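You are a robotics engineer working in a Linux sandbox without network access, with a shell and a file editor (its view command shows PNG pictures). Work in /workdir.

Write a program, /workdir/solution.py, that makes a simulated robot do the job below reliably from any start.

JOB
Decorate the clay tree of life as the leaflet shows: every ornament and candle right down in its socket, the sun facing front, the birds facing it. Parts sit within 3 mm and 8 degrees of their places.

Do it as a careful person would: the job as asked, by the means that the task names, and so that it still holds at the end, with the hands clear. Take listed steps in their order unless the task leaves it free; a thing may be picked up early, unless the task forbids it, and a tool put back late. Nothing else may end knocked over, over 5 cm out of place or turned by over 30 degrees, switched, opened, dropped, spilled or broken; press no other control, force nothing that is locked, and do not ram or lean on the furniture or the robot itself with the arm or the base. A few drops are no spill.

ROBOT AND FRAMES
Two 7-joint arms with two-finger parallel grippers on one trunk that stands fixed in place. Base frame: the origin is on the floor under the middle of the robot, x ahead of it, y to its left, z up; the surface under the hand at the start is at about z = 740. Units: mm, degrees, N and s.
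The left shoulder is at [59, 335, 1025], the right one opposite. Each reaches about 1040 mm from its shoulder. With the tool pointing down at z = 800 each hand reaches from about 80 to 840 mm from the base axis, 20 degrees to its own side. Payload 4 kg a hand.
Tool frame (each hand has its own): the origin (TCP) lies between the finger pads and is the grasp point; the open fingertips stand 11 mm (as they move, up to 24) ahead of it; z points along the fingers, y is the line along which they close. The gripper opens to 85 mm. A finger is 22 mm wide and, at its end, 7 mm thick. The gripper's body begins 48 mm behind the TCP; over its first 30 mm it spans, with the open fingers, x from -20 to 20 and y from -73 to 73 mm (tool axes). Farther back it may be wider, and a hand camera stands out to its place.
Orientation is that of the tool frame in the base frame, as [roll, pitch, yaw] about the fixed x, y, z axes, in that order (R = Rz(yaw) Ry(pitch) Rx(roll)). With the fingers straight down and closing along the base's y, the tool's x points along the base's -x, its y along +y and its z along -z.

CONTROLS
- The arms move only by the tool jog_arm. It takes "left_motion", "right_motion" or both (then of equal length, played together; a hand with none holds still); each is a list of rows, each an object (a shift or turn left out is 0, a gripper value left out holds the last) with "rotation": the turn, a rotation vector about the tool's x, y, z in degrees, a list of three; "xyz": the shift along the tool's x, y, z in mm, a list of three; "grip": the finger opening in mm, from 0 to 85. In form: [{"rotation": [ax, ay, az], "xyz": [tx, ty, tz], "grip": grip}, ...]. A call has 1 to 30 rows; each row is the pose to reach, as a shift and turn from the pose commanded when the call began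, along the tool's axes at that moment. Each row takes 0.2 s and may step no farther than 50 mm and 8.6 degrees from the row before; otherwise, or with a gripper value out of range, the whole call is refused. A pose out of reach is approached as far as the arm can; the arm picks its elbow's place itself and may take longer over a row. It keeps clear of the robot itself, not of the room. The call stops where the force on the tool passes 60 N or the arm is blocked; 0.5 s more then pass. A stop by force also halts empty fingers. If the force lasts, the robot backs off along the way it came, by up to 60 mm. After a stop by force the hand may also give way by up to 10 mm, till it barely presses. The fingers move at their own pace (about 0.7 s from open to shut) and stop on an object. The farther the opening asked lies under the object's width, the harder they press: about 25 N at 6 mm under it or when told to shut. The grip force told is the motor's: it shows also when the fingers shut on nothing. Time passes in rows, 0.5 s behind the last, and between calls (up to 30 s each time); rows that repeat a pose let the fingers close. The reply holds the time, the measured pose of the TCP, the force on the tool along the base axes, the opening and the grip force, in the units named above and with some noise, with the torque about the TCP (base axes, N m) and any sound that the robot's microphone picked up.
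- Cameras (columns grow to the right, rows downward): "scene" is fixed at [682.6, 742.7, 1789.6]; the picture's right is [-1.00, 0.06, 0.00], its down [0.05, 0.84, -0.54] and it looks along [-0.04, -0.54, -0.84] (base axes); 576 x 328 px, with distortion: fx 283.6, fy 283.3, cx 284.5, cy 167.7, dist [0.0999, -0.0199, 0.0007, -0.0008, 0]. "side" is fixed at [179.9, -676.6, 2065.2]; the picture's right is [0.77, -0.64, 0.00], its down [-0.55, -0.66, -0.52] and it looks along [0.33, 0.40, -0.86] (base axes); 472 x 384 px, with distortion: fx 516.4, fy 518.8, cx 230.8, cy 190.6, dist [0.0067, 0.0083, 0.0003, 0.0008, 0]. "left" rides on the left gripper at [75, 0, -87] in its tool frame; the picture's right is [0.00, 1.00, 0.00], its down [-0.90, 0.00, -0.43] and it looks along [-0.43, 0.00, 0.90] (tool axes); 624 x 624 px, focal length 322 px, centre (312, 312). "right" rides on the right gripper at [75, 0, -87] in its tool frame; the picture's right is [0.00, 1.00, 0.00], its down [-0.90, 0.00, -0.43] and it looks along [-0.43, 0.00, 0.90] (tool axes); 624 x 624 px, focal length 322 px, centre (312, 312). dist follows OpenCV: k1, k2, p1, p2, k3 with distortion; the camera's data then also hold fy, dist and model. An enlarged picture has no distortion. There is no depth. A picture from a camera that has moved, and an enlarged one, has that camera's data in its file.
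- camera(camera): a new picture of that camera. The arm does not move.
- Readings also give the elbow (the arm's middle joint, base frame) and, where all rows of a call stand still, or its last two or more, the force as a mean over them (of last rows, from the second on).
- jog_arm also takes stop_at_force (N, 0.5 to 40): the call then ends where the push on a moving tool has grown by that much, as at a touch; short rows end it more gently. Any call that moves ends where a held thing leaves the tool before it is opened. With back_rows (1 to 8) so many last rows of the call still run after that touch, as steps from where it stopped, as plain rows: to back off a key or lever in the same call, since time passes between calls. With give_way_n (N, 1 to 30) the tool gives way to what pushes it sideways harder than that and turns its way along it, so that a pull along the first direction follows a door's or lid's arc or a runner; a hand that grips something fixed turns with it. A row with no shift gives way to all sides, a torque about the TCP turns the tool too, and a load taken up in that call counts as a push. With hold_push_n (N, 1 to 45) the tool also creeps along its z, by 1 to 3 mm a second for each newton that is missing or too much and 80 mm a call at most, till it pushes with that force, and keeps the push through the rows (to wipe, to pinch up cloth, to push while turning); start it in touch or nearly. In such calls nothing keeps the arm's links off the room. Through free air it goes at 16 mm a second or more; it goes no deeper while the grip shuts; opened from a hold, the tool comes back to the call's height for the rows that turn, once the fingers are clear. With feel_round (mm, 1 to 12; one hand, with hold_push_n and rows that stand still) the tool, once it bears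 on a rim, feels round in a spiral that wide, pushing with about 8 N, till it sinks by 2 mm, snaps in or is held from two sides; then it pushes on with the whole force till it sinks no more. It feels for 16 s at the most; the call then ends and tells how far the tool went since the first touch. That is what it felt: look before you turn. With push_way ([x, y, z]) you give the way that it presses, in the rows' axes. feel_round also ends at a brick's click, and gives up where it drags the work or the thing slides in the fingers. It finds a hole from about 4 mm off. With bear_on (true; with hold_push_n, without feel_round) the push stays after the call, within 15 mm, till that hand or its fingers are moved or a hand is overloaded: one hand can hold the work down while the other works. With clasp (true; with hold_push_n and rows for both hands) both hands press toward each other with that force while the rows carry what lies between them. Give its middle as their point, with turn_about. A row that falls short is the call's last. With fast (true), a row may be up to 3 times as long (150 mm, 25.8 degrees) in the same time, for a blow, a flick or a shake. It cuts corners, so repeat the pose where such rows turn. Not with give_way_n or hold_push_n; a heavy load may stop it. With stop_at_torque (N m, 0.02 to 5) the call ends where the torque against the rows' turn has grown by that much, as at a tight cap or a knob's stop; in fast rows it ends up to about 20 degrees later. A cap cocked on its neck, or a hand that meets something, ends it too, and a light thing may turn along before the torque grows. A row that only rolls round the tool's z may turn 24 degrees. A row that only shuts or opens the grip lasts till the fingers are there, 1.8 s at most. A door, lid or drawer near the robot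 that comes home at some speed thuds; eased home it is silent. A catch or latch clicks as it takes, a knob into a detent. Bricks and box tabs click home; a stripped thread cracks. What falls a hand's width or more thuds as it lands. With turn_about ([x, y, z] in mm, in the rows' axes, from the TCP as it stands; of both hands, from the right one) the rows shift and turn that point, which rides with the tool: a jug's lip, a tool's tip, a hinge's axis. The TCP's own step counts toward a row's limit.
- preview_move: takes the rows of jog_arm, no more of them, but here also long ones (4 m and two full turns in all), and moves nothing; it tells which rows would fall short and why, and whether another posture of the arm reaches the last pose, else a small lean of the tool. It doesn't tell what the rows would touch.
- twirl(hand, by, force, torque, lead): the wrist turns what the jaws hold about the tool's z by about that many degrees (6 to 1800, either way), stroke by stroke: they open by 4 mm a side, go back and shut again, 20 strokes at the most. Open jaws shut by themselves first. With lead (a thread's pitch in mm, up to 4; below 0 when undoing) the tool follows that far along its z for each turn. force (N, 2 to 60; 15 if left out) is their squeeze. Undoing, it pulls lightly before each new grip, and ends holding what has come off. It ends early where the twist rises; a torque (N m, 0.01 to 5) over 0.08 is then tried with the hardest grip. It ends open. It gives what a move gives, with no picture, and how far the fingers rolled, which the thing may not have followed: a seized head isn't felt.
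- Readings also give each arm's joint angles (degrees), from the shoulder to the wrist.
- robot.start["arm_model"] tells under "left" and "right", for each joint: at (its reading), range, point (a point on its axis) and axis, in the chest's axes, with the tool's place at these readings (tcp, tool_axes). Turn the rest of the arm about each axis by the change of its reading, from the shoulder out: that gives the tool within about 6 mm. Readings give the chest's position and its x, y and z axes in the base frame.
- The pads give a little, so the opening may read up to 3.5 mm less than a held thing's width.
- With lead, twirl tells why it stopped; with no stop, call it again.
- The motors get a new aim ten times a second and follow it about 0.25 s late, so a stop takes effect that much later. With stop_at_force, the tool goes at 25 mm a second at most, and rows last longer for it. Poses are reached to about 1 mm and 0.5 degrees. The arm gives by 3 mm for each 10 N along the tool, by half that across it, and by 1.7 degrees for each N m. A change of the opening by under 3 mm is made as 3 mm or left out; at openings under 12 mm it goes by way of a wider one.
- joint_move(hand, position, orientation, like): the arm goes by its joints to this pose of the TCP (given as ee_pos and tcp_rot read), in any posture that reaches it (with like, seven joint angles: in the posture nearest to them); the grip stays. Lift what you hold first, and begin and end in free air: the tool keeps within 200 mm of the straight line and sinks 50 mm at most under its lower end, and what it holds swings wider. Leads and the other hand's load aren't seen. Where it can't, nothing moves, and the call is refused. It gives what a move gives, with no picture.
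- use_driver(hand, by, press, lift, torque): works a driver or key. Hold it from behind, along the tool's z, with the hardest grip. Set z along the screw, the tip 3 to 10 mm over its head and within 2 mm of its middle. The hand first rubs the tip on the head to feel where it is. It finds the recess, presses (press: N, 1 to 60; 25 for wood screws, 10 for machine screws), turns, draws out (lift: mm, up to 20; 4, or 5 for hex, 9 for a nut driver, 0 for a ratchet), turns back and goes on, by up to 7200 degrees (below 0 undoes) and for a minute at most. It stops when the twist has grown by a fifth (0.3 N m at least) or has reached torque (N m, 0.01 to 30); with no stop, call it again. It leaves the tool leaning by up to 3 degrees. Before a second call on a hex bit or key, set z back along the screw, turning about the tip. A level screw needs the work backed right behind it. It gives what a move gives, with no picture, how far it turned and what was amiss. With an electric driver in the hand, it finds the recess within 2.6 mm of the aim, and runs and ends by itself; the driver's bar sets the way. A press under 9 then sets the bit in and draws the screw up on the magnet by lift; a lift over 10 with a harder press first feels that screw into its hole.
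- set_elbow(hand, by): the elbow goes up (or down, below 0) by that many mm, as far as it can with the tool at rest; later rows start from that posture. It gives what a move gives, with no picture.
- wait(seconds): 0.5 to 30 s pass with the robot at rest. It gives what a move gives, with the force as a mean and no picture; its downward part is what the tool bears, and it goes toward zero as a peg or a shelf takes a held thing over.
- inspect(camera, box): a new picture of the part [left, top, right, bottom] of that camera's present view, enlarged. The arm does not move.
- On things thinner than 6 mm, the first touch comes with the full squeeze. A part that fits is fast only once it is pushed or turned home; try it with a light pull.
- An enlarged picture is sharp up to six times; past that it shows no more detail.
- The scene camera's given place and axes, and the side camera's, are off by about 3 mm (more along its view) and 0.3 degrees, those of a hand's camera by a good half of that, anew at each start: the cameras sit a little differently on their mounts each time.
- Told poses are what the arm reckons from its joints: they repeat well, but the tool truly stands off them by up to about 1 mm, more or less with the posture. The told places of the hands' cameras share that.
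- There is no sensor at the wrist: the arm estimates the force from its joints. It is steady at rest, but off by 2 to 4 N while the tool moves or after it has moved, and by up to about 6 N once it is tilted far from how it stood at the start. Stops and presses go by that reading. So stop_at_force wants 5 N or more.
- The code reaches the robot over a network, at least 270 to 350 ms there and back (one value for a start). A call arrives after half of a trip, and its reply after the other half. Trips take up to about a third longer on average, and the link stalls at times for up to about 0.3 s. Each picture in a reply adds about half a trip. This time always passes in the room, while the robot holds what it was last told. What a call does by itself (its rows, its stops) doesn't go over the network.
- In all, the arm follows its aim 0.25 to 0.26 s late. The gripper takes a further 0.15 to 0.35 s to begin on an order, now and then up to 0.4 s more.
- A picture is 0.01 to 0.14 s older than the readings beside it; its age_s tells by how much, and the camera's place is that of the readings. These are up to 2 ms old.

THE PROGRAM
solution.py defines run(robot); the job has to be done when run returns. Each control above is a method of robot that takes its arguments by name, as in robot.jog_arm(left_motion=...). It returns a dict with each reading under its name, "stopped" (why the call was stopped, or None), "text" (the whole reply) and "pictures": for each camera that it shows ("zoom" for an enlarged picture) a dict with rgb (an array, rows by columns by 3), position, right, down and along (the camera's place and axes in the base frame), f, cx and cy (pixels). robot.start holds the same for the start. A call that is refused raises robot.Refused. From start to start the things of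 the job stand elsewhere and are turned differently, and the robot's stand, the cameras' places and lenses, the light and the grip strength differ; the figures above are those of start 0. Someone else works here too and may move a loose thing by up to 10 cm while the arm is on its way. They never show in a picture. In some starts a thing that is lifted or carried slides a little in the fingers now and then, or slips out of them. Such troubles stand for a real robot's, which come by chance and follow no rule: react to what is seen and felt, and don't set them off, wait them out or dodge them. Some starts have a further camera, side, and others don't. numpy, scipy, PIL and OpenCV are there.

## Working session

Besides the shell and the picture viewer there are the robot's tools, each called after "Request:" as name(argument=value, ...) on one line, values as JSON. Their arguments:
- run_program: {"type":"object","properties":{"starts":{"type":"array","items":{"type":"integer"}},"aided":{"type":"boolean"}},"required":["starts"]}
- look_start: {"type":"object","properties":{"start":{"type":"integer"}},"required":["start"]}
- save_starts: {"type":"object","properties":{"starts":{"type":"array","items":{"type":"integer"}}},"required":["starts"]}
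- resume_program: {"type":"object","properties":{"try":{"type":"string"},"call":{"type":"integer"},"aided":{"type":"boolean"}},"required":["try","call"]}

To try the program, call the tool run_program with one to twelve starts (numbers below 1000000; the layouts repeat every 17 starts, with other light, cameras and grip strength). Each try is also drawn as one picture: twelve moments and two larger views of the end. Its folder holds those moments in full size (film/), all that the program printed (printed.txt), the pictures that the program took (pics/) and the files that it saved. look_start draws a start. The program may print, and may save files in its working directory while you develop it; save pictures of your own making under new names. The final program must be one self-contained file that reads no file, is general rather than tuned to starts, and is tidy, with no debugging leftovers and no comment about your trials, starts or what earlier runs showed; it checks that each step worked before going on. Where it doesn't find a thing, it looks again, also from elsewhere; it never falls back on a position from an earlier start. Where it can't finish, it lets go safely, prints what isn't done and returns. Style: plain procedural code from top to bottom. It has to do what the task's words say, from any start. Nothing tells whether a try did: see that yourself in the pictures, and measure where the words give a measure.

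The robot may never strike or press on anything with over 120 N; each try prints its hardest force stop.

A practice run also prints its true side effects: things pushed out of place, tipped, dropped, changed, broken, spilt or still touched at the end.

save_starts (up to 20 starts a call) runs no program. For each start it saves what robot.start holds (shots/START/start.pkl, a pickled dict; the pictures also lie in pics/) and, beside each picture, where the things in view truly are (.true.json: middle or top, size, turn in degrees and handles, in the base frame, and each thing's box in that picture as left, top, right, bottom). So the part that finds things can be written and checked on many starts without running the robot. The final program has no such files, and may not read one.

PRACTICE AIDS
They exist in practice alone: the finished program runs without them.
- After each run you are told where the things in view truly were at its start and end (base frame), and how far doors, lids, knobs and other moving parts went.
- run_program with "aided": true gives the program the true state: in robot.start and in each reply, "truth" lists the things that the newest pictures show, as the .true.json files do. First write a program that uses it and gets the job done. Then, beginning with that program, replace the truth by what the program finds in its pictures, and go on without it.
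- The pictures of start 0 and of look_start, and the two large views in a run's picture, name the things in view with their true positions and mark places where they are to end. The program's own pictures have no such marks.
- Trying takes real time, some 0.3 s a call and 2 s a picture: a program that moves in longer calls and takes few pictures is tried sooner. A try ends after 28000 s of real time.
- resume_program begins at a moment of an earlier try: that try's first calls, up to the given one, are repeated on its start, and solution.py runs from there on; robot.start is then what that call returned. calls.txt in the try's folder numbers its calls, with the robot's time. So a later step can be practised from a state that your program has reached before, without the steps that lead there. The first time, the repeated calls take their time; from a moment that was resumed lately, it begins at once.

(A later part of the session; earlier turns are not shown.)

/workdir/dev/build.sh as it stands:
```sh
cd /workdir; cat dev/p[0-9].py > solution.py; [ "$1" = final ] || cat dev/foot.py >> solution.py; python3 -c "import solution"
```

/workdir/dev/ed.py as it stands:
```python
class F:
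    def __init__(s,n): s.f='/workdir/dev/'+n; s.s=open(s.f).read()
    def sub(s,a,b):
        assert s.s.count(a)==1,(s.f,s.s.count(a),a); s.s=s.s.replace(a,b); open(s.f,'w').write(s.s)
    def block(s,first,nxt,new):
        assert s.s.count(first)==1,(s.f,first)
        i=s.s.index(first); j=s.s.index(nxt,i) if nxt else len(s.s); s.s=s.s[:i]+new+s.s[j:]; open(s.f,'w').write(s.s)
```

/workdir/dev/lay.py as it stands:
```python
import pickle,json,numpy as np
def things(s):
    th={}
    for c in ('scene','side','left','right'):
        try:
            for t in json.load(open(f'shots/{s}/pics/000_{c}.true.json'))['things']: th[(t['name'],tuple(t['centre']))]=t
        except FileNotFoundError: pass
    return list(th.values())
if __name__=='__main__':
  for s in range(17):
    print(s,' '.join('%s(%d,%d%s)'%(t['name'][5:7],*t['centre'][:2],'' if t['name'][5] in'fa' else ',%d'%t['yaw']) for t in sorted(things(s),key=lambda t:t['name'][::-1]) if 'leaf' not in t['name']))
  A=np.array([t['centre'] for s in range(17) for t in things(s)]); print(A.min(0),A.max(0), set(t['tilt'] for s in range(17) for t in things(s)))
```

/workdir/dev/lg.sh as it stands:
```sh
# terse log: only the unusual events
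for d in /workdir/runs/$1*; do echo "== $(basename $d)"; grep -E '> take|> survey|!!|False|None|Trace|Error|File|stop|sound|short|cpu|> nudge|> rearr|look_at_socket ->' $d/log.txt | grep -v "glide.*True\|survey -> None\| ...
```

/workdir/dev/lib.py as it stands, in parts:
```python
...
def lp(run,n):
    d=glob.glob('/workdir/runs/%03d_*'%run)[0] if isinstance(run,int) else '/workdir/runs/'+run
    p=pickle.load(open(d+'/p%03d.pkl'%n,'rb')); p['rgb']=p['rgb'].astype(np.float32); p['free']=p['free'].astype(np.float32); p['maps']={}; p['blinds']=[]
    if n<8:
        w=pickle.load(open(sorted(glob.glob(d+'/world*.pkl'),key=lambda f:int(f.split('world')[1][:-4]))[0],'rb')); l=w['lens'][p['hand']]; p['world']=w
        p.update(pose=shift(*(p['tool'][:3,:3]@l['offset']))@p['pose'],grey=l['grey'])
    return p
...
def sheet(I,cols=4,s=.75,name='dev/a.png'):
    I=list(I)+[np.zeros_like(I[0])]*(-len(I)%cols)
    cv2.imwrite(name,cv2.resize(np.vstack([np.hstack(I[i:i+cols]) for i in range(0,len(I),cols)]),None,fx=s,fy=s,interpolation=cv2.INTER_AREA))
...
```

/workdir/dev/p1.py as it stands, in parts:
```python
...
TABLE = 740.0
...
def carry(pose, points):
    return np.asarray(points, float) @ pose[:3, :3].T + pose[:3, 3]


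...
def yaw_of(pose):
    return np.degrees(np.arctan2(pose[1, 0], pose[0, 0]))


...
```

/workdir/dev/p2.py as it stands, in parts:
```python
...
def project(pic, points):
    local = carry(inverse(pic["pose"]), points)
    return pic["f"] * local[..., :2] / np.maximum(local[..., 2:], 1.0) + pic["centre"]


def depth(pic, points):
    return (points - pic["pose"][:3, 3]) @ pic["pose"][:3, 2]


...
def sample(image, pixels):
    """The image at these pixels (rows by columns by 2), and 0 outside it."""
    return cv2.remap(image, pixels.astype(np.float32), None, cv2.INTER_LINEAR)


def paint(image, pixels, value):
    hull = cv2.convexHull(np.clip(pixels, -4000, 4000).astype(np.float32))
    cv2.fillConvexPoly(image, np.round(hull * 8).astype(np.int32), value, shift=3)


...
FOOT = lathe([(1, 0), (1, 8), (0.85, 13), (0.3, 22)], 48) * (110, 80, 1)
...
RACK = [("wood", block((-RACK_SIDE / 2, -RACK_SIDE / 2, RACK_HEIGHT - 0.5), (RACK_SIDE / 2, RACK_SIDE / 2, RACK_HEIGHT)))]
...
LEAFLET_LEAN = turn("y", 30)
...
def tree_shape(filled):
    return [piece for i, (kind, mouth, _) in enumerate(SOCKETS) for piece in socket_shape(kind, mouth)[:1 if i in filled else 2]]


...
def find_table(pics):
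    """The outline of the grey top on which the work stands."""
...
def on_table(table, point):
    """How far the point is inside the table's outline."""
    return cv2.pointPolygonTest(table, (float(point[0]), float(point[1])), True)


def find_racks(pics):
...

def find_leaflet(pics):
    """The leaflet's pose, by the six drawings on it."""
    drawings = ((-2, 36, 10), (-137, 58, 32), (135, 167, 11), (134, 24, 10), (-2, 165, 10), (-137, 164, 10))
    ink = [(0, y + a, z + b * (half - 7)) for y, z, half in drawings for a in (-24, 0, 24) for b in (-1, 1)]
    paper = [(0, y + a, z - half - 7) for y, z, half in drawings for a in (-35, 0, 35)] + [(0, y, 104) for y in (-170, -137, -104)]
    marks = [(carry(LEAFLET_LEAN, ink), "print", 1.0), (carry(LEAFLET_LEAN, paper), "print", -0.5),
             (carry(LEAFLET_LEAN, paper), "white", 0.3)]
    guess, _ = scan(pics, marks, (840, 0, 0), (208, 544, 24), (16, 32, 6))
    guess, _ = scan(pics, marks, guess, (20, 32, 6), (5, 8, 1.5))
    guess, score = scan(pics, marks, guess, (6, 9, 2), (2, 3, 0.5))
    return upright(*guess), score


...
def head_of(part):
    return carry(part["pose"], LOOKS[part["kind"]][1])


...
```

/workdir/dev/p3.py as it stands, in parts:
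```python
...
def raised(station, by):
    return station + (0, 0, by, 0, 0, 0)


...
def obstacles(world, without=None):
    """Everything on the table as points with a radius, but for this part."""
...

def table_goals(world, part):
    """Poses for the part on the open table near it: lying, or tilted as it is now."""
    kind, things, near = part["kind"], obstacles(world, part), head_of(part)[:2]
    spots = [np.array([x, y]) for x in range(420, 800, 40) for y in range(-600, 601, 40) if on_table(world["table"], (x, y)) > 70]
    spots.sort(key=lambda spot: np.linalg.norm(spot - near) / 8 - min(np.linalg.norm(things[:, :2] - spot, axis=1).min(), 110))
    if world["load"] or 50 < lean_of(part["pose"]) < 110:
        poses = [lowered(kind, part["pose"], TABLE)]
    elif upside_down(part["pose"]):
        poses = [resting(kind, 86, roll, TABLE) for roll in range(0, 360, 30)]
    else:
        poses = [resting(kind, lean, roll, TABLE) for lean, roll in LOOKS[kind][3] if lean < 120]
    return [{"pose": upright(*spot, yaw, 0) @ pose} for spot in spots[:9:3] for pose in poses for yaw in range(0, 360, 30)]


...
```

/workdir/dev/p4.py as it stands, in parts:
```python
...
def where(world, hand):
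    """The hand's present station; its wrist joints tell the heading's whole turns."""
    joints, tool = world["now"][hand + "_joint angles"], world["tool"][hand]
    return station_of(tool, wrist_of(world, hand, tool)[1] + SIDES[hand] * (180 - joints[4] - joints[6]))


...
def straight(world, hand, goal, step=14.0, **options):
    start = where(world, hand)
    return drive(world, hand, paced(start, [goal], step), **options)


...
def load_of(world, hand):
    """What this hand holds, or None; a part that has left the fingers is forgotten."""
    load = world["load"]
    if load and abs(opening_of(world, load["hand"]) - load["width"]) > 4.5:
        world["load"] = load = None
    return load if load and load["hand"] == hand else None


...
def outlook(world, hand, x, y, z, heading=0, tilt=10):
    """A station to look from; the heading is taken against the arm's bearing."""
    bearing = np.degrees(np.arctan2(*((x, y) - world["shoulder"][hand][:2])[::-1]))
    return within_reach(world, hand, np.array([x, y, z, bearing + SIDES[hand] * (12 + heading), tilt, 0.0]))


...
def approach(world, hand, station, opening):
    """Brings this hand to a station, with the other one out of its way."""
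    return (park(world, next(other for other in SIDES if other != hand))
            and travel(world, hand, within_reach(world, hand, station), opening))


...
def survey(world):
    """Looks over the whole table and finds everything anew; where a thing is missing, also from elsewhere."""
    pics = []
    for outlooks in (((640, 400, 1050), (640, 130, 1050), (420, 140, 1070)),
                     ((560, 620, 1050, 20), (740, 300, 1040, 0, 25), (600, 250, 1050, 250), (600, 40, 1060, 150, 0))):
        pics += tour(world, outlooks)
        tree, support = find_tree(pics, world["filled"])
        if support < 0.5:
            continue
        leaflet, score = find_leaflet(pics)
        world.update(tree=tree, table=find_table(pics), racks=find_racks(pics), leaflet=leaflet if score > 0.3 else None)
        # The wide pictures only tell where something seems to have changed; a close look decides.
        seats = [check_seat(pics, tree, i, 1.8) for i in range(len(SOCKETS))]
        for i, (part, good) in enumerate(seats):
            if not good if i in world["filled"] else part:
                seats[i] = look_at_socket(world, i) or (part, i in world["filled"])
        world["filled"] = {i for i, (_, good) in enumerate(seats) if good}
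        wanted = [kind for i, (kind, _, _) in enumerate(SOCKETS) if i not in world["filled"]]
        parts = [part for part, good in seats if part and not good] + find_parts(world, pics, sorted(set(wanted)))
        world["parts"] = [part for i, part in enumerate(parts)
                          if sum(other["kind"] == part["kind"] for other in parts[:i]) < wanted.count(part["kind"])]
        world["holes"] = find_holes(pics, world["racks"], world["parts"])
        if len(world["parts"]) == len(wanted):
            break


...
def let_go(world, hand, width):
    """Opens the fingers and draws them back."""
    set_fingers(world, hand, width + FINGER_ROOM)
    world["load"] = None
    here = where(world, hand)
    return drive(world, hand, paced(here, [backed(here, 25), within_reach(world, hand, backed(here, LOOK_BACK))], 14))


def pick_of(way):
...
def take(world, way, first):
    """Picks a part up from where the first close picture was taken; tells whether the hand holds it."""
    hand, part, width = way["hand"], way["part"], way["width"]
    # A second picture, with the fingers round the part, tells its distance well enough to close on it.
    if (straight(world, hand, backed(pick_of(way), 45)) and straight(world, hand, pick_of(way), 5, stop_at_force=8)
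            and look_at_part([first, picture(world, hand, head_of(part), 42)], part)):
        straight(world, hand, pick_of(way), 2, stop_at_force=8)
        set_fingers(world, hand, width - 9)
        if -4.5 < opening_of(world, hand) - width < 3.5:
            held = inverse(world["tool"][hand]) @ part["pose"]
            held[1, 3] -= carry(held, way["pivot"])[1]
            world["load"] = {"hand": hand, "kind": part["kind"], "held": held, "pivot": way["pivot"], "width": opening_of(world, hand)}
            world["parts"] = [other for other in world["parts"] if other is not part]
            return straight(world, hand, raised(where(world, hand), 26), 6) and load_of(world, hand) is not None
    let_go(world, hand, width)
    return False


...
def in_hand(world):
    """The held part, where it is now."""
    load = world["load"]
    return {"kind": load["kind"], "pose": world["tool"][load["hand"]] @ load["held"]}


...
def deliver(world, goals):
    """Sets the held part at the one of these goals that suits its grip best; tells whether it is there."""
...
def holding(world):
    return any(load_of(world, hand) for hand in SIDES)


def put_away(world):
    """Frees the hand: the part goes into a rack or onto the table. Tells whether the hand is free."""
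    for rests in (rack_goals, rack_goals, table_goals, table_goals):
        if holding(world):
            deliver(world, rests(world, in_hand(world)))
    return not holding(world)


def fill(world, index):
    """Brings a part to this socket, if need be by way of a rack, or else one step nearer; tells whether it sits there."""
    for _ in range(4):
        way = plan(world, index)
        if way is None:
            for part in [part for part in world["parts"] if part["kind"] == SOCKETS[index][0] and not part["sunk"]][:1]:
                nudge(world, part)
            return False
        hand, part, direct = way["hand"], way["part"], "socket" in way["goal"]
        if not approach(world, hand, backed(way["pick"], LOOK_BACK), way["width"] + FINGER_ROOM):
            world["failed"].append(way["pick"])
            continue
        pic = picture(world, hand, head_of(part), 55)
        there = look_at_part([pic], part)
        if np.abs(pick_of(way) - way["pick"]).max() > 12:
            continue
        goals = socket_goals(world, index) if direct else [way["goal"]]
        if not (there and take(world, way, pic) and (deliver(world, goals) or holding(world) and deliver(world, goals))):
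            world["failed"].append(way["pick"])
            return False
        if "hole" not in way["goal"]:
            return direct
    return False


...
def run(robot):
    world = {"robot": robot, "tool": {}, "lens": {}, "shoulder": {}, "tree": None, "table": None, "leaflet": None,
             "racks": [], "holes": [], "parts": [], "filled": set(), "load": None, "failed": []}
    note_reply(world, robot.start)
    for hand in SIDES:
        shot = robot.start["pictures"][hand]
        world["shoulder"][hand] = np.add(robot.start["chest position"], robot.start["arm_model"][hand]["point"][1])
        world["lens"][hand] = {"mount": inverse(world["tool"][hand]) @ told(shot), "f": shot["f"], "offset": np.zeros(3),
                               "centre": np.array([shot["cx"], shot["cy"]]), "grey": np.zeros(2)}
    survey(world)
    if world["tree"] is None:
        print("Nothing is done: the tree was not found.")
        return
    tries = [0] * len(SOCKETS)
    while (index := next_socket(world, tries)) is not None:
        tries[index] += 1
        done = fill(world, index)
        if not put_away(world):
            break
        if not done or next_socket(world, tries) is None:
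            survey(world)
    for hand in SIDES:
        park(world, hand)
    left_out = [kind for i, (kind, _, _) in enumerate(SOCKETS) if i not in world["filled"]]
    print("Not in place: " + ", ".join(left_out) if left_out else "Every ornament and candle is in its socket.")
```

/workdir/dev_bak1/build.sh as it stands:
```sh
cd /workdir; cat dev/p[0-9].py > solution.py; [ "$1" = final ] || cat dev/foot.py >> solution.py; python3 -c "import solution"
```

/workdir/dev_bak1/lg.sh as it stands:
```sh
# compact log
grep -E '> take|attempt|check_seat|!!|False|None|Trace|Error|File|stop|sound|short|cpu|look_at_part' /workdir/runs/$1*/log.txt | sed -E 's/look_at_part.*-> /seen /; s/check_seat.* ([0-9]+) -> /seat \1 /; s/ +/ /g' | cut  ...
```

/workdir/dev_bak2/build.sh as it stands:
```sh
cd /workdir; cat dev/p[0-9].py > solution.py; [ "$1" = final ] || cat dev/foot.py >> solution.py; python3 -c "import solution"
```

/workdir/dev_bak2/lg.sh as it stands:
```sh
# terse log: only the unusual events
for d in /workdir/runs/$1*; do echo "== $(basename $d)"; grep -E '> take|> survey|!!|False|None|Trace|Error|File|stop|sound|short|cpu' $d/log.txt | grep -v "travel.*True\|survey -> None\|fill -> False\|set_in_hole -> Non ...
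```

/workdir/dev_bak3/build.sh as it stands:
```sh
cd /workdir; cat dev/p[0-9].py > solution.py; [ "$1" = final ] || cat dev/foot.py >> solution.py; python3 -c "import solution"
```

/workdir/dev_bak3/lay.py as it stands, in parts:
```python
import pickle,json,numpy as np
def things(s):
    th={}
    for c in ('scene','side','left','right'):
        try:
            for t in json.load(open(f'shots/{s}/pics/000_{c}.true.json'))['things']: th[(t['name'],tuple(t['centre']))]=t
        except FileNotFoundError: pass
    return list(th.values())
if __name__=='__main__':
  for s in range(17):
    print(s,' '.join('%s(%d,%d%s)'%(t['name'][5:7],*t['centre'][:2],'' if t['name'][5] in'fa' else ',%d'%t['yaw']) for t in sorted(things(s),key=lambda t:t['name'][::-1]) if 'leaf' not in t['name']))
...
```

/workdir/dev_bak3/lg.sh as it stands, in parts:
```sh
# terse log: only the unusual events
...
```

View /workdir/dev/a.png

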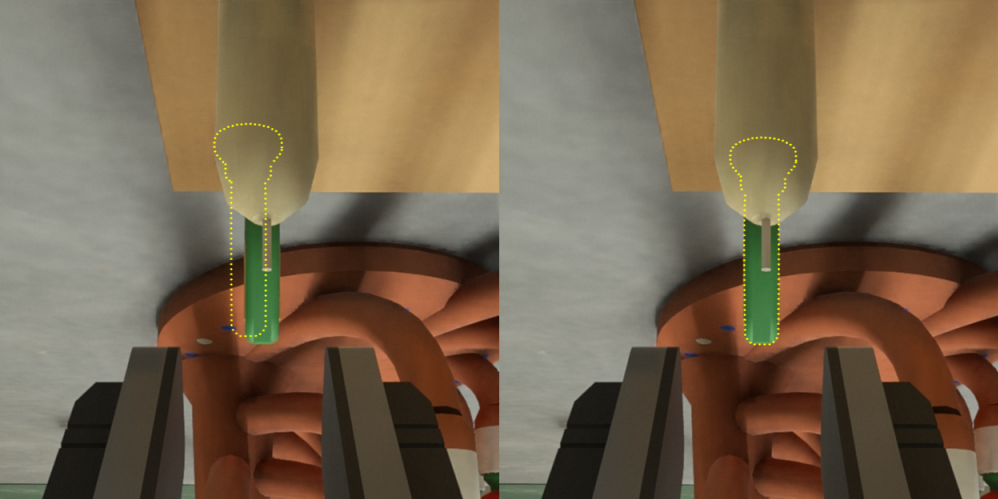

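```bash
cd /workdir && rm -rf dev_bak4 && mkdir dev_bak4 && cp dev/p[0-9].py dev_bak4/ && cat > dev/e1.py <<'E'
import sys; sys.path.insert(0,'/workdir/dev')
from ed import F
f=F('p4.py')
f.sub('''            return straight(world, hand, raised(where(world, hand), 26), 6) and load_of(world, hand) is not None
''','''            here = where(world, hand)
            straight(world, hand, raised(here, 26), 6)
            return world["tool"][hand][2, 3] > here[2] + 18 and load_of(world, hand) is not None
''')
f.block('def put_away(world):','def fill(world, index):','''def put_away(world):
    """Frees the hand: the part goes into a rack, or onto the table, at worst just as it is held."""
    for rests in (rack_goals, rack_goals, table_goals, table_goals):
        if holding(world):
            deliver(world, rests(world, in_hand(world)))
    if holding(world):
        hand, width = world["load"]["hand"], world["load"]["width"]
        any(approach(world, hand, outlook(world, hand, *spot, TABLE + 130), None) for spot in open_spots(world, in_hand(world)))
        here = where(world, hand)
        straight(world, hand, raised(here, TABLE + 20 - here[2]), 4, stop_at_force=6)
        let_go(world, hand, width)


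''')
f.sub('''        if not put_away(world):
            break
''','''        put_away(world)
''')
g=F('p3.py')
g.block('def table_goals(world, part):','    if world["load"] or 50 <','''def open_spots(world, part):
    """Three places on the open table near the part."""
    things, near = obstacles(world, part), head_of(part)[:2]
    spots = [np.array([x, y]) for x in range(420, 800, 40) for y in range(-600, 601, 40) if on_table(world["table"], (x, y)) > 70]
    spots.sort(key=lambda spot: np.linalg.norm(spot - near) / 8 - min(np.linalg.norm(things[:, :2] - spot, axis=1).min(), 110))
    return spots[:9:3]


def table_goals(world, part):
    """Poses for the part on the open table: lying, or tilted as it is now."""
    kind = part["kind"]
''')
g.sub('for spot in spots[:9:3] for pose in poses','for spot in open_spots(world, part) for pose in poses')
E
python3 dev/e1.py && cat > dev/q2.py <<'E'
from lib import *
import os
seen={}; I=[]
for d in sorted(glob.glob('runs/0[12]*_start*'),reverse=True):
    s=int(d.split('start')[1])%17
    if s in seen or not glob.glob(d+'/world*.pkl') or not os.path.exists(d+'/p007.pkl'): continue
    seen[s]=d
for s in sorted(seen):
    r=os.path.basename(seen[s])
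    try: pics=[lp(r,n) for n in range(8)]
    except Exception as e: print(r,e); continue
    L=pics[0]['world']['leaflet']
    y,z=np.meshgrid(np.linspace(213,-213,320),np.linspace(305,0,229))
    P=carry(L@LEAFLET_LEAN,np.dstack([0*y,y,z]))
    p=max(pics,key=lambda p:sample(p['free'],project(p,P)).mean()-1e-4*np.linalg.norm(p['pose'][:3,3]-P.mean((0,1))))
    im=sample(p['rgb'],project(p,P))[:,:,::-1].astype(np.uint8).copy(); cv2.putText(im,str(s),(3,20),0,.7,(0,0,255),2); I.append(im)
sheet(I,5,1)
E
python3 dev/q2.py
```

```text
(no output)
```

View /workdir/dev/a.png

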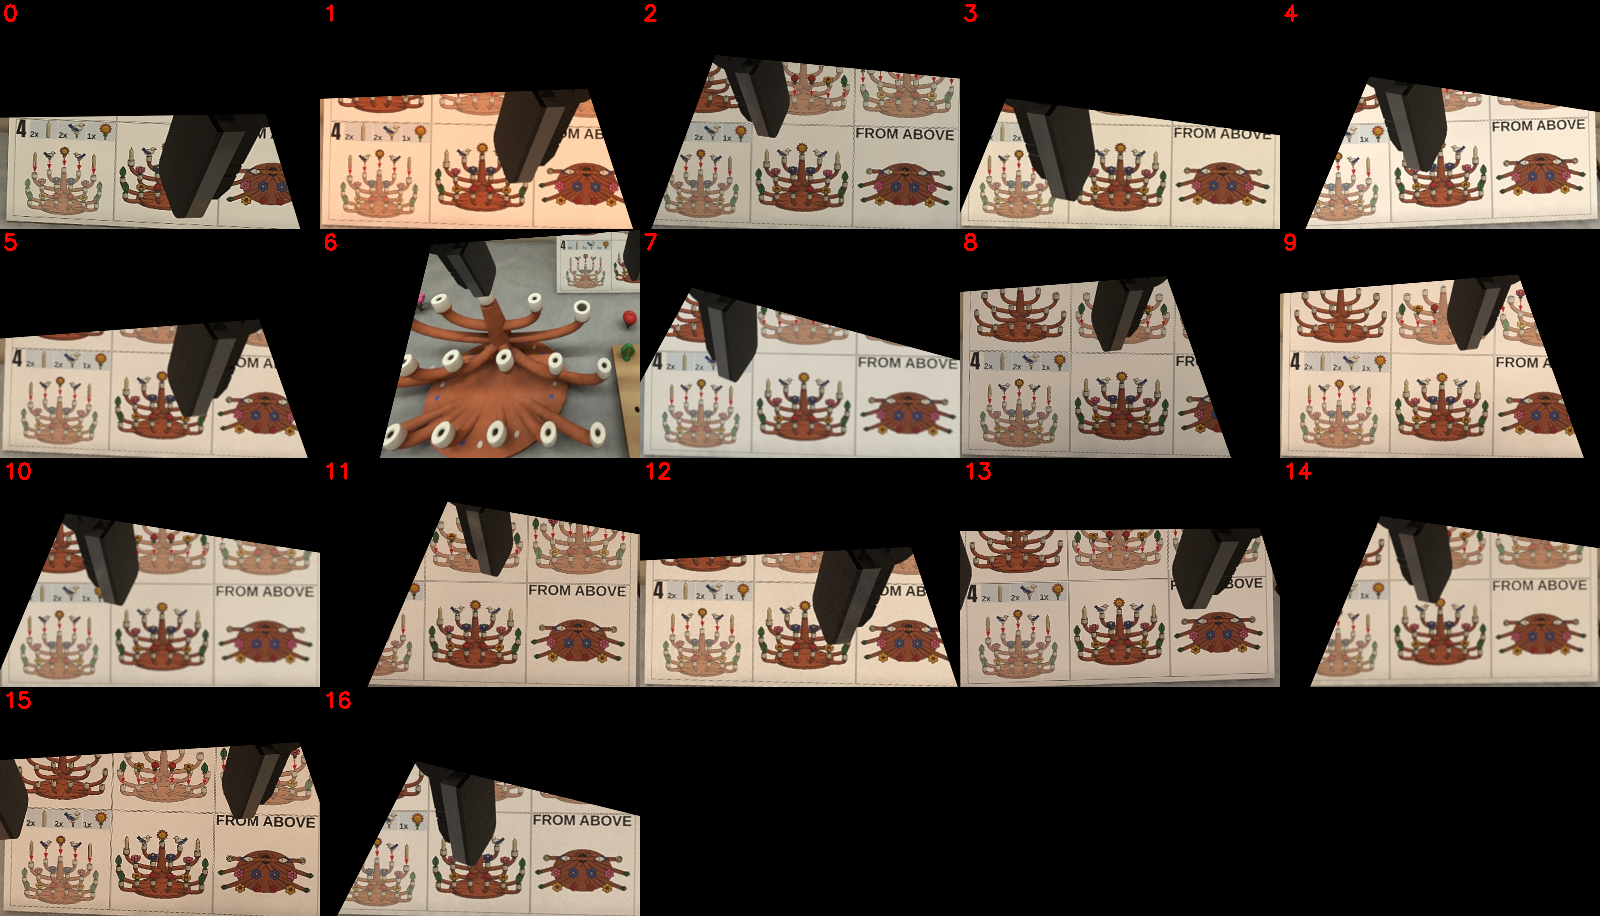

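```bash
cd /workdir && grep -h -o "leaflet T([^)]*)\|leaflet None" runs/020_start23/log.txt; cat > dev/q3.py <<'E'
from lib import *
import os
for d in sorted(glob.glob('runs/0[12]*_start*')):
    if not glob.glob(d+'/world*.pkl') or not os.path.exists(d+'/p007.pkl'): continue
    r=os.path.basename(d)
    try:
        pics=[lp(r,n) for n in range(8)]
        L,s=find_leaflet(pics); t=pics[0]['world']['tree']
        print(r,L[:2,3].round(),round(yaw_of(L)),round(s,2),'tree',t[:2,3].round())
    except Exception as e: print(r,'err',e)
E
python3 dev/q3.py
```

```text
leaflet T(616.0 -5.0 740.0 y-0.5 l0.0)
leaflet T(890.0 -283.0 740.0 y-2.0 l0.0)
leaflet T(888.0 -280.0 740.0 y-3.0 l0.0)
013_start0 [ 925. -266.] 6 0.5 tree [650. 103.]
013_start3 [ 904. -373.] -8 0.55 tree [681. -93.]
013_start5 [ 874. -237.] -1 0.8 tree [635. 125.]
013_start7 [ 832. -411.] 9 0.76 tree [611. -46.]
014_start1 [ 853. -227.] 3 0.88 tree [657. 142.]
014_start13 [ 794. -176.] 6 0.8 tree [617. 128.]
014_start2 [ 789. -349.] -7 0.94 tree [ 600. -108.]
014_start4 [ 862. -331.] 0 0.79 tree [636.  -1.]
014_start5 [ 872. -240.] -2 0.78 tree [635. 125.]
014_start6 [ 887. -280.] -2 0.59 tree [687.  -6.]
014_start8 [ 751. -262.] -1 0.92 tree [535.  25.]
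014_start9 [ 745. -211.] -2 0.94 tree [535. 124.]
016_start13 [ 792. -176.] 6 0.8 tree [617. 128.]
016_start4 [ 864. -330.] 2 0.77 tree [636.  -1.]
016_start5 [ 874. -237.] -1 0.79 tree [635. 125.]
016_start6 [ 885. -280.] -1 0.59 tree [687.  -6.]
016_start9 [ 745. -211.] -2 0.94 tree [535. 124.]
017_start10 [ 813. -373.] -1 0.92 tree [622. -86.]
017_start11 [ 769. -307.] 2 0.91 tree [553.   7.]
017_start12 [ 863. -229.] 2 0.84 tree [628.  72.]
017_start14 [ 813. -328.] -2 0.83 tree [583.  47.]
017_start15 [ 770. -147.] 0 0.96 tree [545.  75.]
017_start16 [ 877. -331.] 4 0.7 tree [701. -22.]
019_start17 [ 916. -259.] 0 0.48 tree [650. 101.]
019_start18 [ 856. -232.] 4 0.91 tree [658. 143.]
019_start19 [ 790. -349.] -7 0.94 tree [ 600. -108.]
019_start20 [ 728. -248.] 2 0.47 tree [682. -94.]
019_start21 [ 863. -333.] -1 0.76 tree [638.  -2.]
019_start22 [ 872. -237.] -2 0.79 tree [636. 124.]
020_start17 [ 925. -269.] 6 0.5 tree [650. 101.]
020_start19 [ 790. -349.] -7 0.94 tree [ 600. -108.]
020_start23 [616.  -5.] 0 0.56 tree [689.  -6.]
020_start24 [ 840. -416.] 12 0.74 tree [611. -46.]
020_start25 [ 749. -259.] -1 0.94 tree [535.  24.]
020_start5 [ 872. -237.] -1 0.8 tree [635. 125.]
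```

```bash
cd /workdir && cat > dev/e2.py <<'E'
import sys; sys.path.insert(0,'/workdir/dev')
from ed import F
g=F('p2.py')
g.sub('''def find_leaflet(pics):
    """The leaflet's pose, by the six drawings on it."""
''','''def find_leaflet(pics, tree, racks):
    """The leaflet's pose, by the six drawings on it; the tree and the racks, of like colour, are left out."""
    bodies = [carry(tree, np.vstack([FOOT] + [points for _, points in tree_shape(())]))] + [carry(rack, RACK[0][1]) for rack in racks]
    pics = [dict(pic, free=pic["free"].copy()) for pic in pics]
    for pic, body in product(pics, bodies):
        if depth(pic, body).min() > 50:
            paint(pic["free"], project(pic, body), 0)
''')
f=F('p4.py')
f.sub('''        leaflet, score = find_leaflet(pics)
        world.update(tree=tree, table=find_table(pics), racks=find_racks(pics), leaflet=leaflet if score > 0.3 else None)
''','''        racks = find_racks(pics)
        leaflet, score = find_leaflet(pics, tree, racks)
        world.update(tree=tree, table=find_table(pics), racks=racks, leaflet=leaflet if score > 0.3 else None)
''')
E
python3 dev/e2.py; cat > dev/q3.py <<'E'
from lib import *
import os
out={}
for d in sorted(glob.glob('runs/0[12]*_start*')):
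    if not glob.glob(d+'/world*.pkl') or not os.path.exists(d+'/p007.pkl'): continue
    r=os.path.basename(d)
    pics=[lp(r,n) for n in range(8)]; w=pics[0]['world']
    L,s=find_leaflet(pics,w['tree'],w['racks'])
    out.setdefault(int(r.split('start')[1])%17,[]).append('%d,%d,%d:%.2f'%(*L[:2,3],yaw_of(L),s))
for k in sorted(out): print(k,*out[k])
E
python3 dev/q3.py
```

```text
0 925,-266,6:0.50 916,-259,0:0.48 925,-269,6:0.50
1 853,-227,3:0.88 856,-232,3:0.91
2 789,-349,-7:0.94 790,-349,-7:0.95 790,-349,-7:0.95
3 904,-373,-8:0.55 904,-371,-6:0.51
4 862,-331,0:0.80 862,-334,1:0.79 863,-333,-1:0.77
5 874,-237,-1:0.80 872,-240,-1:0.78 874,-237,-1:0.79 872,-237,-2:0.80 872,-237,-1:0.80
6 885,-274,-2:0.61 883,-280,0:0.61 887,-275,-2:0.52
7 832,-411,9:0.76 840,-416,12:0.74
8 751,-256,-2:0.92 749,-259,-1:0.94
9 745,-211,-1:0.94 745,-211,-1:0.94
10 813,-373,-1:0.92
11 769,-307,1:0.91
12 863,-232,2:0.86
13 794,-176,6:0.80 799,-176,11:0.81
14 813,-328,-1:0.83
15 770,-147,0:0.96
16 877,-331,4:0.70
```

```bash
cd /workdir && sh dev/build.sh && rm -rf runs/013_* runs/015_* runs/018_*
```

```text
(no output)
```

Request:
run_program(starts=[1003,2010,3017,4024,5031,6038], aided=true)

```text
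start 1003: the program ran to its end; ended at 1005 s after 500 calls; force stops 0; side effects: none; picture: runs/021_start1003/film.png
truly, at the start (base frame, mm): clay tree middle [651.0, 103.0, 832.0], turned -44.0 degrees; clay apple middle [485.0, 453.0, 764.0], turned -21.0 degrees; clay apple middle [598.0, -143.0, 764.0], turned -3.0 degrees; clay flower middle [584.0, 569.0, 762.0], turned -52.0 degrees; clay flower middle [540.0, -322.0, 762.0], turned 21.0 degrees; clay leaf middle [595.0, 332.0, 776.0], turned -90.0 degrees; clay leaf middle [710.0, -136.0, 776.0], turned -108.0 degrees; clay flower middle [522.0, 353.0, 762.0], turned -91.0 degrees; clay flower middle [748.0, -370.0, 762.0], turned -39.0 degrees; clay flower middle [896.0, 263.0, 762.0], turned -53.0 degrees; clay flower middle [489.0, -243.0, 762.0], turned -51.0 degrees; clay leaf middle [665.0, 400.0, 776.0], turned -90.0 degrees; clay leaf middle [843.0, -180.0, 776.0], turned -108.0 degrees; clay sun middle [735.0, 400.0, 778.0], turned -90.0 degrees; clay bird middle [665.0, 469.0, 773.0], turned -90.0 degrees; clay bird middle [756.0, -222.0, 773.0], turned -108.0 degrees
truly, at the end (base frame, mm): clay tree middle [651.0, 103.0, 832.0], turned -44.0 degrees; clay apple middle [583.0, 78.0, 818.0], turned -25.0 degrees; clay apple middle [629.0, 34.0, 818.0], turned -7.0 degrees; clay flower middle [538.0, 120.0, 811.0], turned -42.0 degrees; clay flower middle [674.0, -9.0, 811.0], turned 16.0 degrees; clay leaf middle [495.0, 162.0, 814.0], turned 137.0 degrees; clay leaf middle [717.0, -50.0, 814.0], turned 137.0 degrees; clay flower middle [619.0, 119.0, 871.0], turned -163.0 degrees; clay flower middle [668.0, 72.0, 871.0], turned -45.0 degrees; clay flower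 middle [571.0, 164.0, 861.0], turned -105.0 degrees; clay flower middle [716.0, 26.0, 861.0], turned -103.0 degrees; clay leaf middle [764.0, -19.0, 854.0], turned -44.0 degrees; clay leaf middle [524.0, 210.0, 854.0], turned -43.0 degrees; clay sun middle [682.0, 135.0, 941.0], turned -44.0 degrees; clay bird middle [632.0, 183.0, 921.0], turned -44.0 degrees; clay bird middle [732.0, 88.0, 921.0], turned 137.0 degrees
Every ornament and candle is in its socket.

start 2010: the program ran to its end; ended at 1064 s after 545 calls; force stops 0; side effects: none; picture: runs/021_start2010/film.png
truly, at the start (base frame, mm): clay tree middle [637.0, -2.0, 832.0], turned -144.0 degrees; clay apple middle [474.0, 211.0, 764.0], turned -41.0 degrees; clay apple middle [435.0, -314.0, 764.0], turned -131.0 degrees; clay flower middle [827.0, 239.0, 762.0], turned 140.0 degrees; clay flower middle [461.0, -224.0, 762.0], turned -51.0 degrees; clay leaf middle [545.0, 282.0, 776.0], turned -90.0 degrees; clay leaf middle [545.0, -232.0, 776.0], turned -90.0 degrees; clay flower middle [443.0, 279.0, 762.0], turned -51.0 degrees; clay flower middle [768.0, -369.0, 762.0], turned 42.0 degrees; clay flower middle [669.0, 521.0, 762.0], turned -132.0 degrees; clay flower middle [794.0, -227.0, 762.0], turned -6.0 degrees; clay leaf middle [615.0, 350.0, 776.0], turned -90.0 degrees; clay leaf middle [685.0, -232.0, 776.0], turned -90.0 degrees; clay sun middle [685.0, 350.0, 778.0], turned -90.0 degrees; clay bird middle [615.0, 419.0, 773.0], turned -90.0 degrees; clay bird middle [615.0, -299.0, 773.0], turned -90.0 degrees
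truly, at the end (base frame, mm): clay tree middle [637.0, -2.0, 832.0], turned -144.0 degrees; clay apple middle [625.0, 70.0, 818.0], turned -44.0 degrees; clay apple middle [573.0, 32.0, 818.0], turned -135.0 degrees; clay flower middle [675.0, 106.0, 811.0], turned 155.0 degrees; clay flower middle [523.0, -5.0, 811.0], turned -25.0 degrees; clay leaf middle [723.0, 142.0, 814.0], turned -143.0 degrees; clay leaf middle [474.0, -40.0, 814.0], turned 37.0 degrees; clay flower middle [659.0, 27.0, 871.0], turned -23.0 degrees; clay flower middle [604.0, -14.0, 871.0], turned 96.0 degrees; clay flower middle [712.0, 65.0, 861.0], turned 157.0 degrees; clay flower middle [551.0, -52.0, 861.0], turned -23.0 degrees; clay leaf middle [765.0, 104.0, 854.0], turned -143.0 degrees; clay leaf middle [497.0, -92.0, 854.0], turned -144.0 degrees; clay sun middle [663.0, -38.0, 941.0], turned -144.0 degrees; clay bird middle [719.0, 3.0, 921.0], turned -144.0 degrees; clay bird middle [608.0, -79.0, 921.0], turned 36.0 degrees
Every ornament and candle is in its socket.

start 3017: the program ran to its end; ended at 823 s after 438 calls; force stops 0; side effects: none; picture: runs/021_start3017/film.png
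truly, at the start (base frame, mm): clay tree middle [535.0, 25.0, 832.0], turned -90.0 degrees; clay apple middle [549.0, 506.0, 764.0], turned 161.0 degrees; clay apple middle [440.0, -202.0, 764.0], turned 77.0 degrees; clay flower middle [373.0, 5.0, 762.0], turned 143.0 degrees; clay flower middle [588.0, -194.0, 762.0], turned 168.0 degrees; clay leaf middle [445.0, 282.0, 776.0], turned -90.0 degrees; clay leaf middle [500.0, -296.0, 776.0], turned -77.0 degrees; clay flower middle [581.0, 244.0, 762.0], turned 76.0 degrees; clay flower middle [329.0, -212.0, 762.0], turned -88.0 degrees; clay flower middle [361.0, 333.0, 762.0], turned -84.0 degrees; clay flower middle [377.0, -316.0, 762.0], turned -149.0 degrees; clay leaf middle [515.0, 350.0, 776.0], turned -90.0 degrees; clay leaf middle [636.0, -264.0, 776.0], turned -77.0 degrees; clay sun middle [585.0, 350.0, 778.0], turned -90.0 degrees; clay bird middle [515.0, 419.0, 773.0], turned -90.0 degrees; clay bird middle [584.0, -346.0, 773.0], turned -77.0 degrees
truly, at the end (base frame, mm): clay tree middle [535.0, 25.0, 832.0], turned -90.0 degrees; clay apple middle [470.0, 57.0, 818.0], turned 132.0 degrees; clay apple middle [470.0, -7.0, 818.0], turned 85.0 degrees; clay flower middle [470.0, 119.0, 811.0], turned 150.0 degrees; clay flower middle [470.0, -69.0, 811.0], turned -28.0 degrees; clay leaf middle [470.0, 179.0, 814.0], turned -90.0 degrees; clay leaf middle [470.0, -129.0, 814.0], turned -89.0 degrees; clay flower middle [525.0, 59.0, 871.0], turned 89.0 degrees; clay flower middle [525.0, -9.0, 871.0], turned -88.0 degrees; clay flower middle [525.0, 125.0, 861.0], turned -30.0 degrees; clay flower middle [525.0, -75.0, 861.0], turned -148.0 degrees; clay leaf middle [525.0, 191.0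, 854.0], turned -90.0 degrees; clay leaf middle [525.0, -141.0, 854.0], turned -90.0 degrees; clay sun middle [580.0, 25.0, 941.0], turned -90.0 degrees; clay bird middle [580.0, 94.0, 921.0], turned -90.0 degrees; clay bird middle [580.0, -44.0, 921.0], turned 90.0 degrees
Every ornament and candle is in its socket.

start 4024: the program ran to its end; ended at 890 s after 465 calls; force stops 0; side effects: none; picture: runs/021_start4024/film.png
truly, at the start (base frame, mm): clay tree middle [627.0, 71.0, 832.0], turned -89.0 degrees; clay apple middle [526.0, 284.0, 764.0], turned 61.0 degrees; clay apple middle [774.0, -253.0, 764.0], turned 168.0 degrees; clay flower middle [760.0, 361.0, 762.0], turned -105.0 degrees; clay flower middle [470.0, 133.0, 762.0], turned 164.0 degrees; clay leaf middle [519.0, 361.0, 776.0], turned -87.0 degrees; clay leaf middle [525.0, -159.0, 776.0], turned -96.0 degrees; clay flower middle [803.0, 121.0, 762.0], turned -117.0 degrees; clay flower middle [464.0, -375.0, 762.0], turned 19.0 degrees; clay flower middle [756.0, 502.0, 762.0], turned 62.0 degrees; clay flower middle [783.0, -44.0, 762.0], turned -155.0 degrees; clay leaf middle [585.0, 433.0, 776.0], turned -87.0 degrees; clay leaf middle [664.0, -172.0, 776.0], turned -96.0 degrees; clay sun middle [655.0, 437.0, 778.0], turned -87.0 degrees; clay bird middle [581.0, 502.0, 773.0], turned -87.0 degrees; clay bird middle [588.0, -232.0, 773.0], turned -96.0 degrees
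truly, at the end (base frame, mm): clay tree middle [627.0, 71.0, 832.0], turned -89.0 degrees; clay apple middle [561.0, 101.0, 818.0], turned -10.0 degrees; clay apple middle [563.0, 38.0, 818.0], turned 159.0 degrees; clay flower middle [560.0, 163.0, 811.0], turned -89.0 degrees; clay flower middle [564.0, -24.0, 811.0], turned 151.0 degrees; clay leaf middle [559.0, 224.0, 814.0], turned -89.0 degrees; clay leaf middle [565.0, -85.0, 814.0], turned -89.0 degrees; clay flower middle [617.0, 104.0, 871.0], turned -89.0 degrees; clay flower middle [618.0, 37.0, 871.0], turned 31.0 degrees; clay flower middle [615.0, 171.0, 861.0], turned 31.0 degrees; clay flower middle [619.0, -29.0, 861.0], turned -151.0 degrees; clay leaf middle [614.0, 237.0, 854.0], turned -89.0 degrees; clay leaf middle [620.0, -95.0, 854.0], turned -89.0 degrees; clay sun middle [672.0, 72.0, 941.0], turned -91.0 degrees; clay bird middle [671.0, 141.0, 921.0], turned -89.0 degrees; clay bird middle [673.0, 3.0, 921.0], turned 92.0 degrees
Every ornament and candle is in its socket.

start 5031: the program ran to its end; ended at 1105 s after 588 calls; force stops 0; side effects: none; picture: runs/021_start5031/film.png
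truly, at the start (base frame, mm): clay tree middle [701.0, -22.0, 832.0], turned -92.0 degrees; clay apple middle [558.0, 21.0, 764.0], turned 96.0 degrees; clay apple middle [647.0, -514.0, 764.0], turned -117.0 degrees; clay flower middle [498.0, 99.0, 762.0], turned 127.0 degrees; clay flower middle [645.0, -249.0, 762.0], turned -76.0 degrees; clay leaf middle [651.0, 219.0, 776.0], turned -83.0 degrees; clay leaf middle [595.0, -282.0, 776.0], turned -90.0 degrees; clay flower middle [531.0, 311.0, 762.0], turned 28.0 degrees; clay flower middle [809.0, -277.0, 762.0], turned -86.0 degrees; clay flower middle [524.0, 407.0, 762.0], turned -34.0 degrees; clay flower middle [501.0, -407.0, 762.0], turned 174.0 degrees; clay leaf middle [712.0, 295.0, 776.0], turned -83.0 degrees; clay leaf middle [735.0, -282.0, 776.0], turned -90.0 degrees; clay sun middle [782.0, 303.0, 778.0], turned -83.0 degrees; clay bird middle [704.0, 364.0, 773.0], turned -83.0 degrees; clay bird middle [665.0, -349.0, 773.0], turned -90.0 degrees
truly, at the end (base frame, mm): clay tree middle [701.0, -22.0, 832.0], turned -92.0 degrees; clay apple middle [637.0, 12.0, 818.0], turned 103.0 degrees; clay apple middle [635.0, -51.0, 818.0], turned -110.0 degrees; clay flower middle [639.0, 74.0, 811.0], turned 148.0 degrees; clay flower middle [633.0, -113.0, 811.0], turned -91.0 degrees; clay leaf middle [642.0, 135.0, 814.0], turned -92.0 degrees; clay leaf middle [631.0, -173.0, 814.0], turned -92.0 degrees; clay flower middle [692.0, 13.0, 871.0], turned 28.0 degrees; clay flower middle [690.0, -55.0, 871.0], turned -92.0 degrees; clay flower middle [695.0, 79.0, 861.0], turned -31.0 degrees; clay flower middle [688.0, -121.0, 861.0], turned 148.0 degrees; clay leaf middle [697.0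, 145.0, 854.0], turned -92.0 degrees; clay leaf middle [686.0, -187.0, 854.0], turned -92.0 degrees; clay sun middle [746.0, -23.0, 941.0], turned -92.0 degrees; clay bird middle [749.0, 46.0, 921.0], turned -91.0 degrees; clay bird middle [744.0, -92.0, 921.0], turned 88.0 degrees
Every ornament and candle is in its socket.

start 6038: the program ran to its end; ended at 1200 s after 580 calls; force stops 0; side effects: none; picture: runs/021_start6038/film.png
truly, at the start (base frame, mm): clay tree middle [681.0, -93.0, 832.0], turned -165.0 degrees; clay apple middle [566.0, 358.0, 764.0], turned -33.0 degrees; clay apple middle [626.0, -237.0, 750.0], turned -136.0 degrees; clay flower middle [807.0, 99.0, 762.0], turned -113.0 degrees; clay flower middle [823.0, -289.0, 762.0], turned 132.0 degrees; clay leaf middle [595.0, 235.0, 776.0], turned -91.0 degrees; clay leaf middle [595.0, -282.0, 776.0], turned -90.0 degrees; clay flower middle [823.0, 297.0, 762.0], turned 118.0 degrees; clay flower middle [512.0, -350.0, 762.0], turned -15.0 degrees; clay flower middle [554.0, 88.0, 762.0], turned -39.0 degrees; clay flower middle [703.0, -520.0, 762.0], turned -169.0 degrees; clay leaf middle [666.0, 302.0, 776.0], turned -91.0 degrees; clay leaf middle [735.0, -282.0, 776.0], turned -90.0 degrees; clay sun middle [736.0, 300.0, 778.0], turned -91.0 degrees; clay bird middle [668.0, 371.0, 773.0], turned -91.0 degrees; clay bird middle [665.0, -349.0, 773.0], turned -90.0 degrees
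truly, at the end (base frame, mm): clay tree middle [681.0, -93.0, 832.0], turned -165.0 degrees; clay apple middle [695.0, -22.0, 818.0], turned -118.0 degrees; clay apple middle [633.0, -39.0, 818.0], turned 98.0 degrees; clay flower middle [754.0, -6.0, 811.0], turned -105.0 degrees; clay flower middle [573.0, -55.0, 811.0], turned 134.0 degrees; clay leaf middle [515.0, -71.0, 814.0], turned -166.0 degrees; clay leaf middle [518.0, -127.0, 854.0], turned -164.0 degrees; clay flower middle [711.0, -75.0, 871.0], turned 74.0 degrees; clay flower middle [645.0, -93.0, 871.0], turned 16.0 degrees; clay flower middle [775.0, -57.0, 861.0], turned -47.0 degrees; clay flower middle [582.0, -110.0, 861.0], turned -164.0 degrees; clay leaf middle [812.0, 10.0, 814.0], turned -165.0 degrees; clay leaf middle [838.0, -40.0, 854.0], turned -169.0 degrees; clay sun middle [693.0, -137.0, 941.0], turned -166.0 degrees; clay bird middle [759.0, -119.0, 921.0], turned -165.0 degrees; clay bird middle [626.0, -155.0, 921.0], turned 15.0 degrees
Every ornament and candle is in its socket.
```

```bash
cd /workdir; sh dev/lg.sh 021
```

```text
== 021_start1003
 > take way(right bird w20 c29.1 to rackT(710.3 -136.7 746.3 y150.0 l0.0)) pic98
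[survey]
cpu 82
== 021_start2010
 > take way(left blue flower w36 c1.0 to socket6) pic62
 look_at_part  pink flower T(670.4 521.4 740.0 y47.8 l0.1) sunk0 sc0.90 -> False from pink flower T(670.4 521.4 740.0 y47.8 l
[survey]
 > take way(left pink flower w37 c24.2 to socket8) pic77
 check_seat  8 (pink flower T(711.1 65.9 839.1 y-149.3 l0.1) sunk1 sc0.86, False)
[survey]
 check_seat  8 (pink flower T(711.7 65.4 839.4 y-149.6 l0.8) sunk1 sc0.88, False)
 look_at_socket -> (pink flower T(711.7 65.4 839.4 y-149.6 l0.8) sunk1 sc0.88, False)
[survey]
cpu 95
== 021_start3017
[survey]
cpu 74
== 021_start4024
 > take way(right bird w20 c26.1 to rackT(582.3 -299.5 746.0 y-120.0 l0.0)) pic98
[survey]
cpu 81
== 021_start5031
 > take way(left candle w14 c0.1 to socket15) pic81
 look_at_part  candle T(773.0 371.0 744.8 y-0.0 l1.1) sunk0 sc0.64 -> False from candle T(773.0 371.0 744.8 y-0.0 l1.1) sunk0
[survey]
 look_at_part  candle T(759.1 371.5 762.0 y0.0 l0.1) sunk0 sc0.50 -> False from candle T(759.1 371.5 762.0 y0.0 l0.1) sunk0 s
[survey]
 > take way(right bird w20 c29.1 to rackT(592.7 -350.3 746.1 y90.0 l0.0)) pic128
[survey]
 > take way(right candle w14 c0.1 to socket16) pic139
 look_at_socket -> (sun T(745.7 -23.2 909.9 y-92.2 l0.0) sunk1 sc0.91, True)
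cpu 125
== 021_start6038
 > take way(right apple w28 c40.9 to tableT(548.1 -553.0 744.5 y101.6 l73.8)) pic26
[survey]
 > take way(right pink flower w36 c4.4 to socket8) pic78
 !! preview right (row 11: joint 1, 6 at its end ; short by 7.0 mm and 3.0 degrees; another posture of the arm reaches the la
 glide right [739.8 -327.0 857.8 -263.4 31.9 0.2] 21.00 -> False [-145.3 -52.4 -112.9 67.0 -46.3 87.7 9.5]
 glide right [739.8 -327.0 857.8 -263.4 31.9 0.2] 21.00 -> False [-145.3 -52.4 -112.9 67.0 -46.3 87.7 9.5]
 > rearrange right [739.8 -327.0 857.8 -263.4 31.9 0.2]
 > take way(right leaf w7 c43.3 to rackT(664.2 234.0 746.0 y60.0 l0.0)) pic84
 > take way(left leaf w24 c24.1 to socket10) pic89
 check_seat  10 (leaf T(839.3 -41.0 824.1 y-175.6 l1.7) sunk1 sc0.90, False)
[survey]
 look_at_socket -> (leaf T(840.1 -42.5 822.9 y-168.1 l0.7) sunk1 sc0.87, True)
[survey]
cpu 144
```

```bash
cd /workdir && grep -n "candle T\|racks" runs/021_start5031/log.txt | cut -c1-175 | head -24; ls runs/021_start5031/world*
```

```text
15:  tree T(700.3 -21.3 740.6 y-92.0 l0.0) racks (T(706.3 294.3 740.0 y6.7 l0.0), T(662.0 -349.6 740.1 y90.0 l0.0)) leaflet T(872.0 -328.0 740.0 y4.5 l0.0) holes 17 filled set
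31:    candle T(733.9 -349.9 743.3 y-0.0 l0.2) sunk1 sc0.74
32:    candle T(759.3 371.4 762.0 y-0.0 l0.1) sunk0 sc0.52
557: look_at_part (pic80) candle T(768.3 369.3 749.2 y-0.0 l0.9) sunk0 sc0.63 -> True from candle T(759.3 371.4 762.0 y-0.0 l0.1) sunk0 sc0.52
561: look_at_part (pic81) candle T(773.0 371.0 744.8 y-0.0 l1.1) sunk0 sc0.64 -> True from candle T(768.3 369.3 749.2 y-0.0 l0.9) sunk0 sc0.63
564:  look_at_part (pic81, pic82) candle T(773.0 371.0 744.8 y-0.0 l1.1) sunk0 sc0.64 -> False from candle T(773.0 371.0 744.8 y-0.0 l1.1) sunk0 sc0.64
581:  tree T(700.3 -21.4 740.8 y-92.1 l0.0) racks (T(706.1 294.3 740.0 y6.6 l0.0), T(662.3 -349.6 740.1 y90.0 l0.0)) leaflet T(872.0 -328.0 740.0 y4.5 l0.0) holes 17 filled {0
585:    candle T(733.9 -349.8 743.3 y-0.0 l0.3) sunk1 sc0.74
586:    candle T(759.1 371.5 762.0 y0.0 l0.1) sunk0 sc0.50
592: look_at_part (pic91) candle T(759.1 371.5 762.0 y0.0 l0.1) sunk0 sc0.50 -> False from candle T(759.1 371.5 762.0 y0.0 l0.1) sunk0 sc0.50
622:  tree T(699.7 -21.3 741.0 y-92.0 l0.0) racks (T(709.6 295.0 740.0 y6.8 l0.0), T(662.7 -349.8 740.1 y90.1 l0.0)) leaflet T(881.0 -331.0 740.0 y8.5 l0.0) holes 17 filled {0
624:    candle T(734.1 -349.7 743.3 y0.0 l0.0) sunk1 sc0.77
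626:    candle T(772.5 370.7 743.5 y0.0 l0.2) sunk1 sc0.75
633: look_at_part (pic110) candle T(771.7 372.3 744.2 y0.0 l0.8) sunk1 sc0.74 -> True from candle T(772.5 370.7 743.5 y0.0 l0.2) sunk1 sc0.75
636:  look_at_part (pic110, pic111) candle T(771.8 372.3 744.0 y0.0 l1.0) sunk1 sc0.67 -> True from candle T(771.7 372.3 744.2 y0.0 l0.8) sunk1 sc0.74
671: check_seat (pic115) T(700.1 -21.0 740.8 y-92.1 l0.1) 15 -> (candle T(749.2 113.9 870.2 y-91.8 l2.6) sunk1 sc0.90, True)
867: look_at_part (pic139) candle T(734.6 -349.8 743.4 y-0.0 l0.2) sunk1 sc0.78 -> True from candle T(734.1 -349.7 743.3 y0.0 l0.0) sunk1 sc0.77
870:  look_at_part (pic139, pic140) candle T(733.8 -349.9 744.3 y-0.0 l0.3) sunk1 sc0.66 -> True from candle T(734.6 -349.8 743.4 y-0.0 l0.2) sunk1 sc0.78
905: check_seat (pic144) T(700.4 -21.0 741.1 y-92.0 l0.1) 16 -> (candle T(739.6 -159.1 870.8 y-89.0 l2.7) sunk1 sc0.87, True)
928:  tree T(700.1 -21.4 740.6 y-92.1 l0.0) racks (T(706.0 294.3 740.0 y6.8 l0.0), T(662.1 -349.7 740.1 y90.0 l0.0)) leaflet T(874.0 -328.0 740.0 y4.0 l0.0) holes 17 filled {0
runs/021_start5031/world110.pkl
runs/021_start5031/world154.pkl
runs/021_start5031/world8.pkl
runs/021_start5031/world91.pkl
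```

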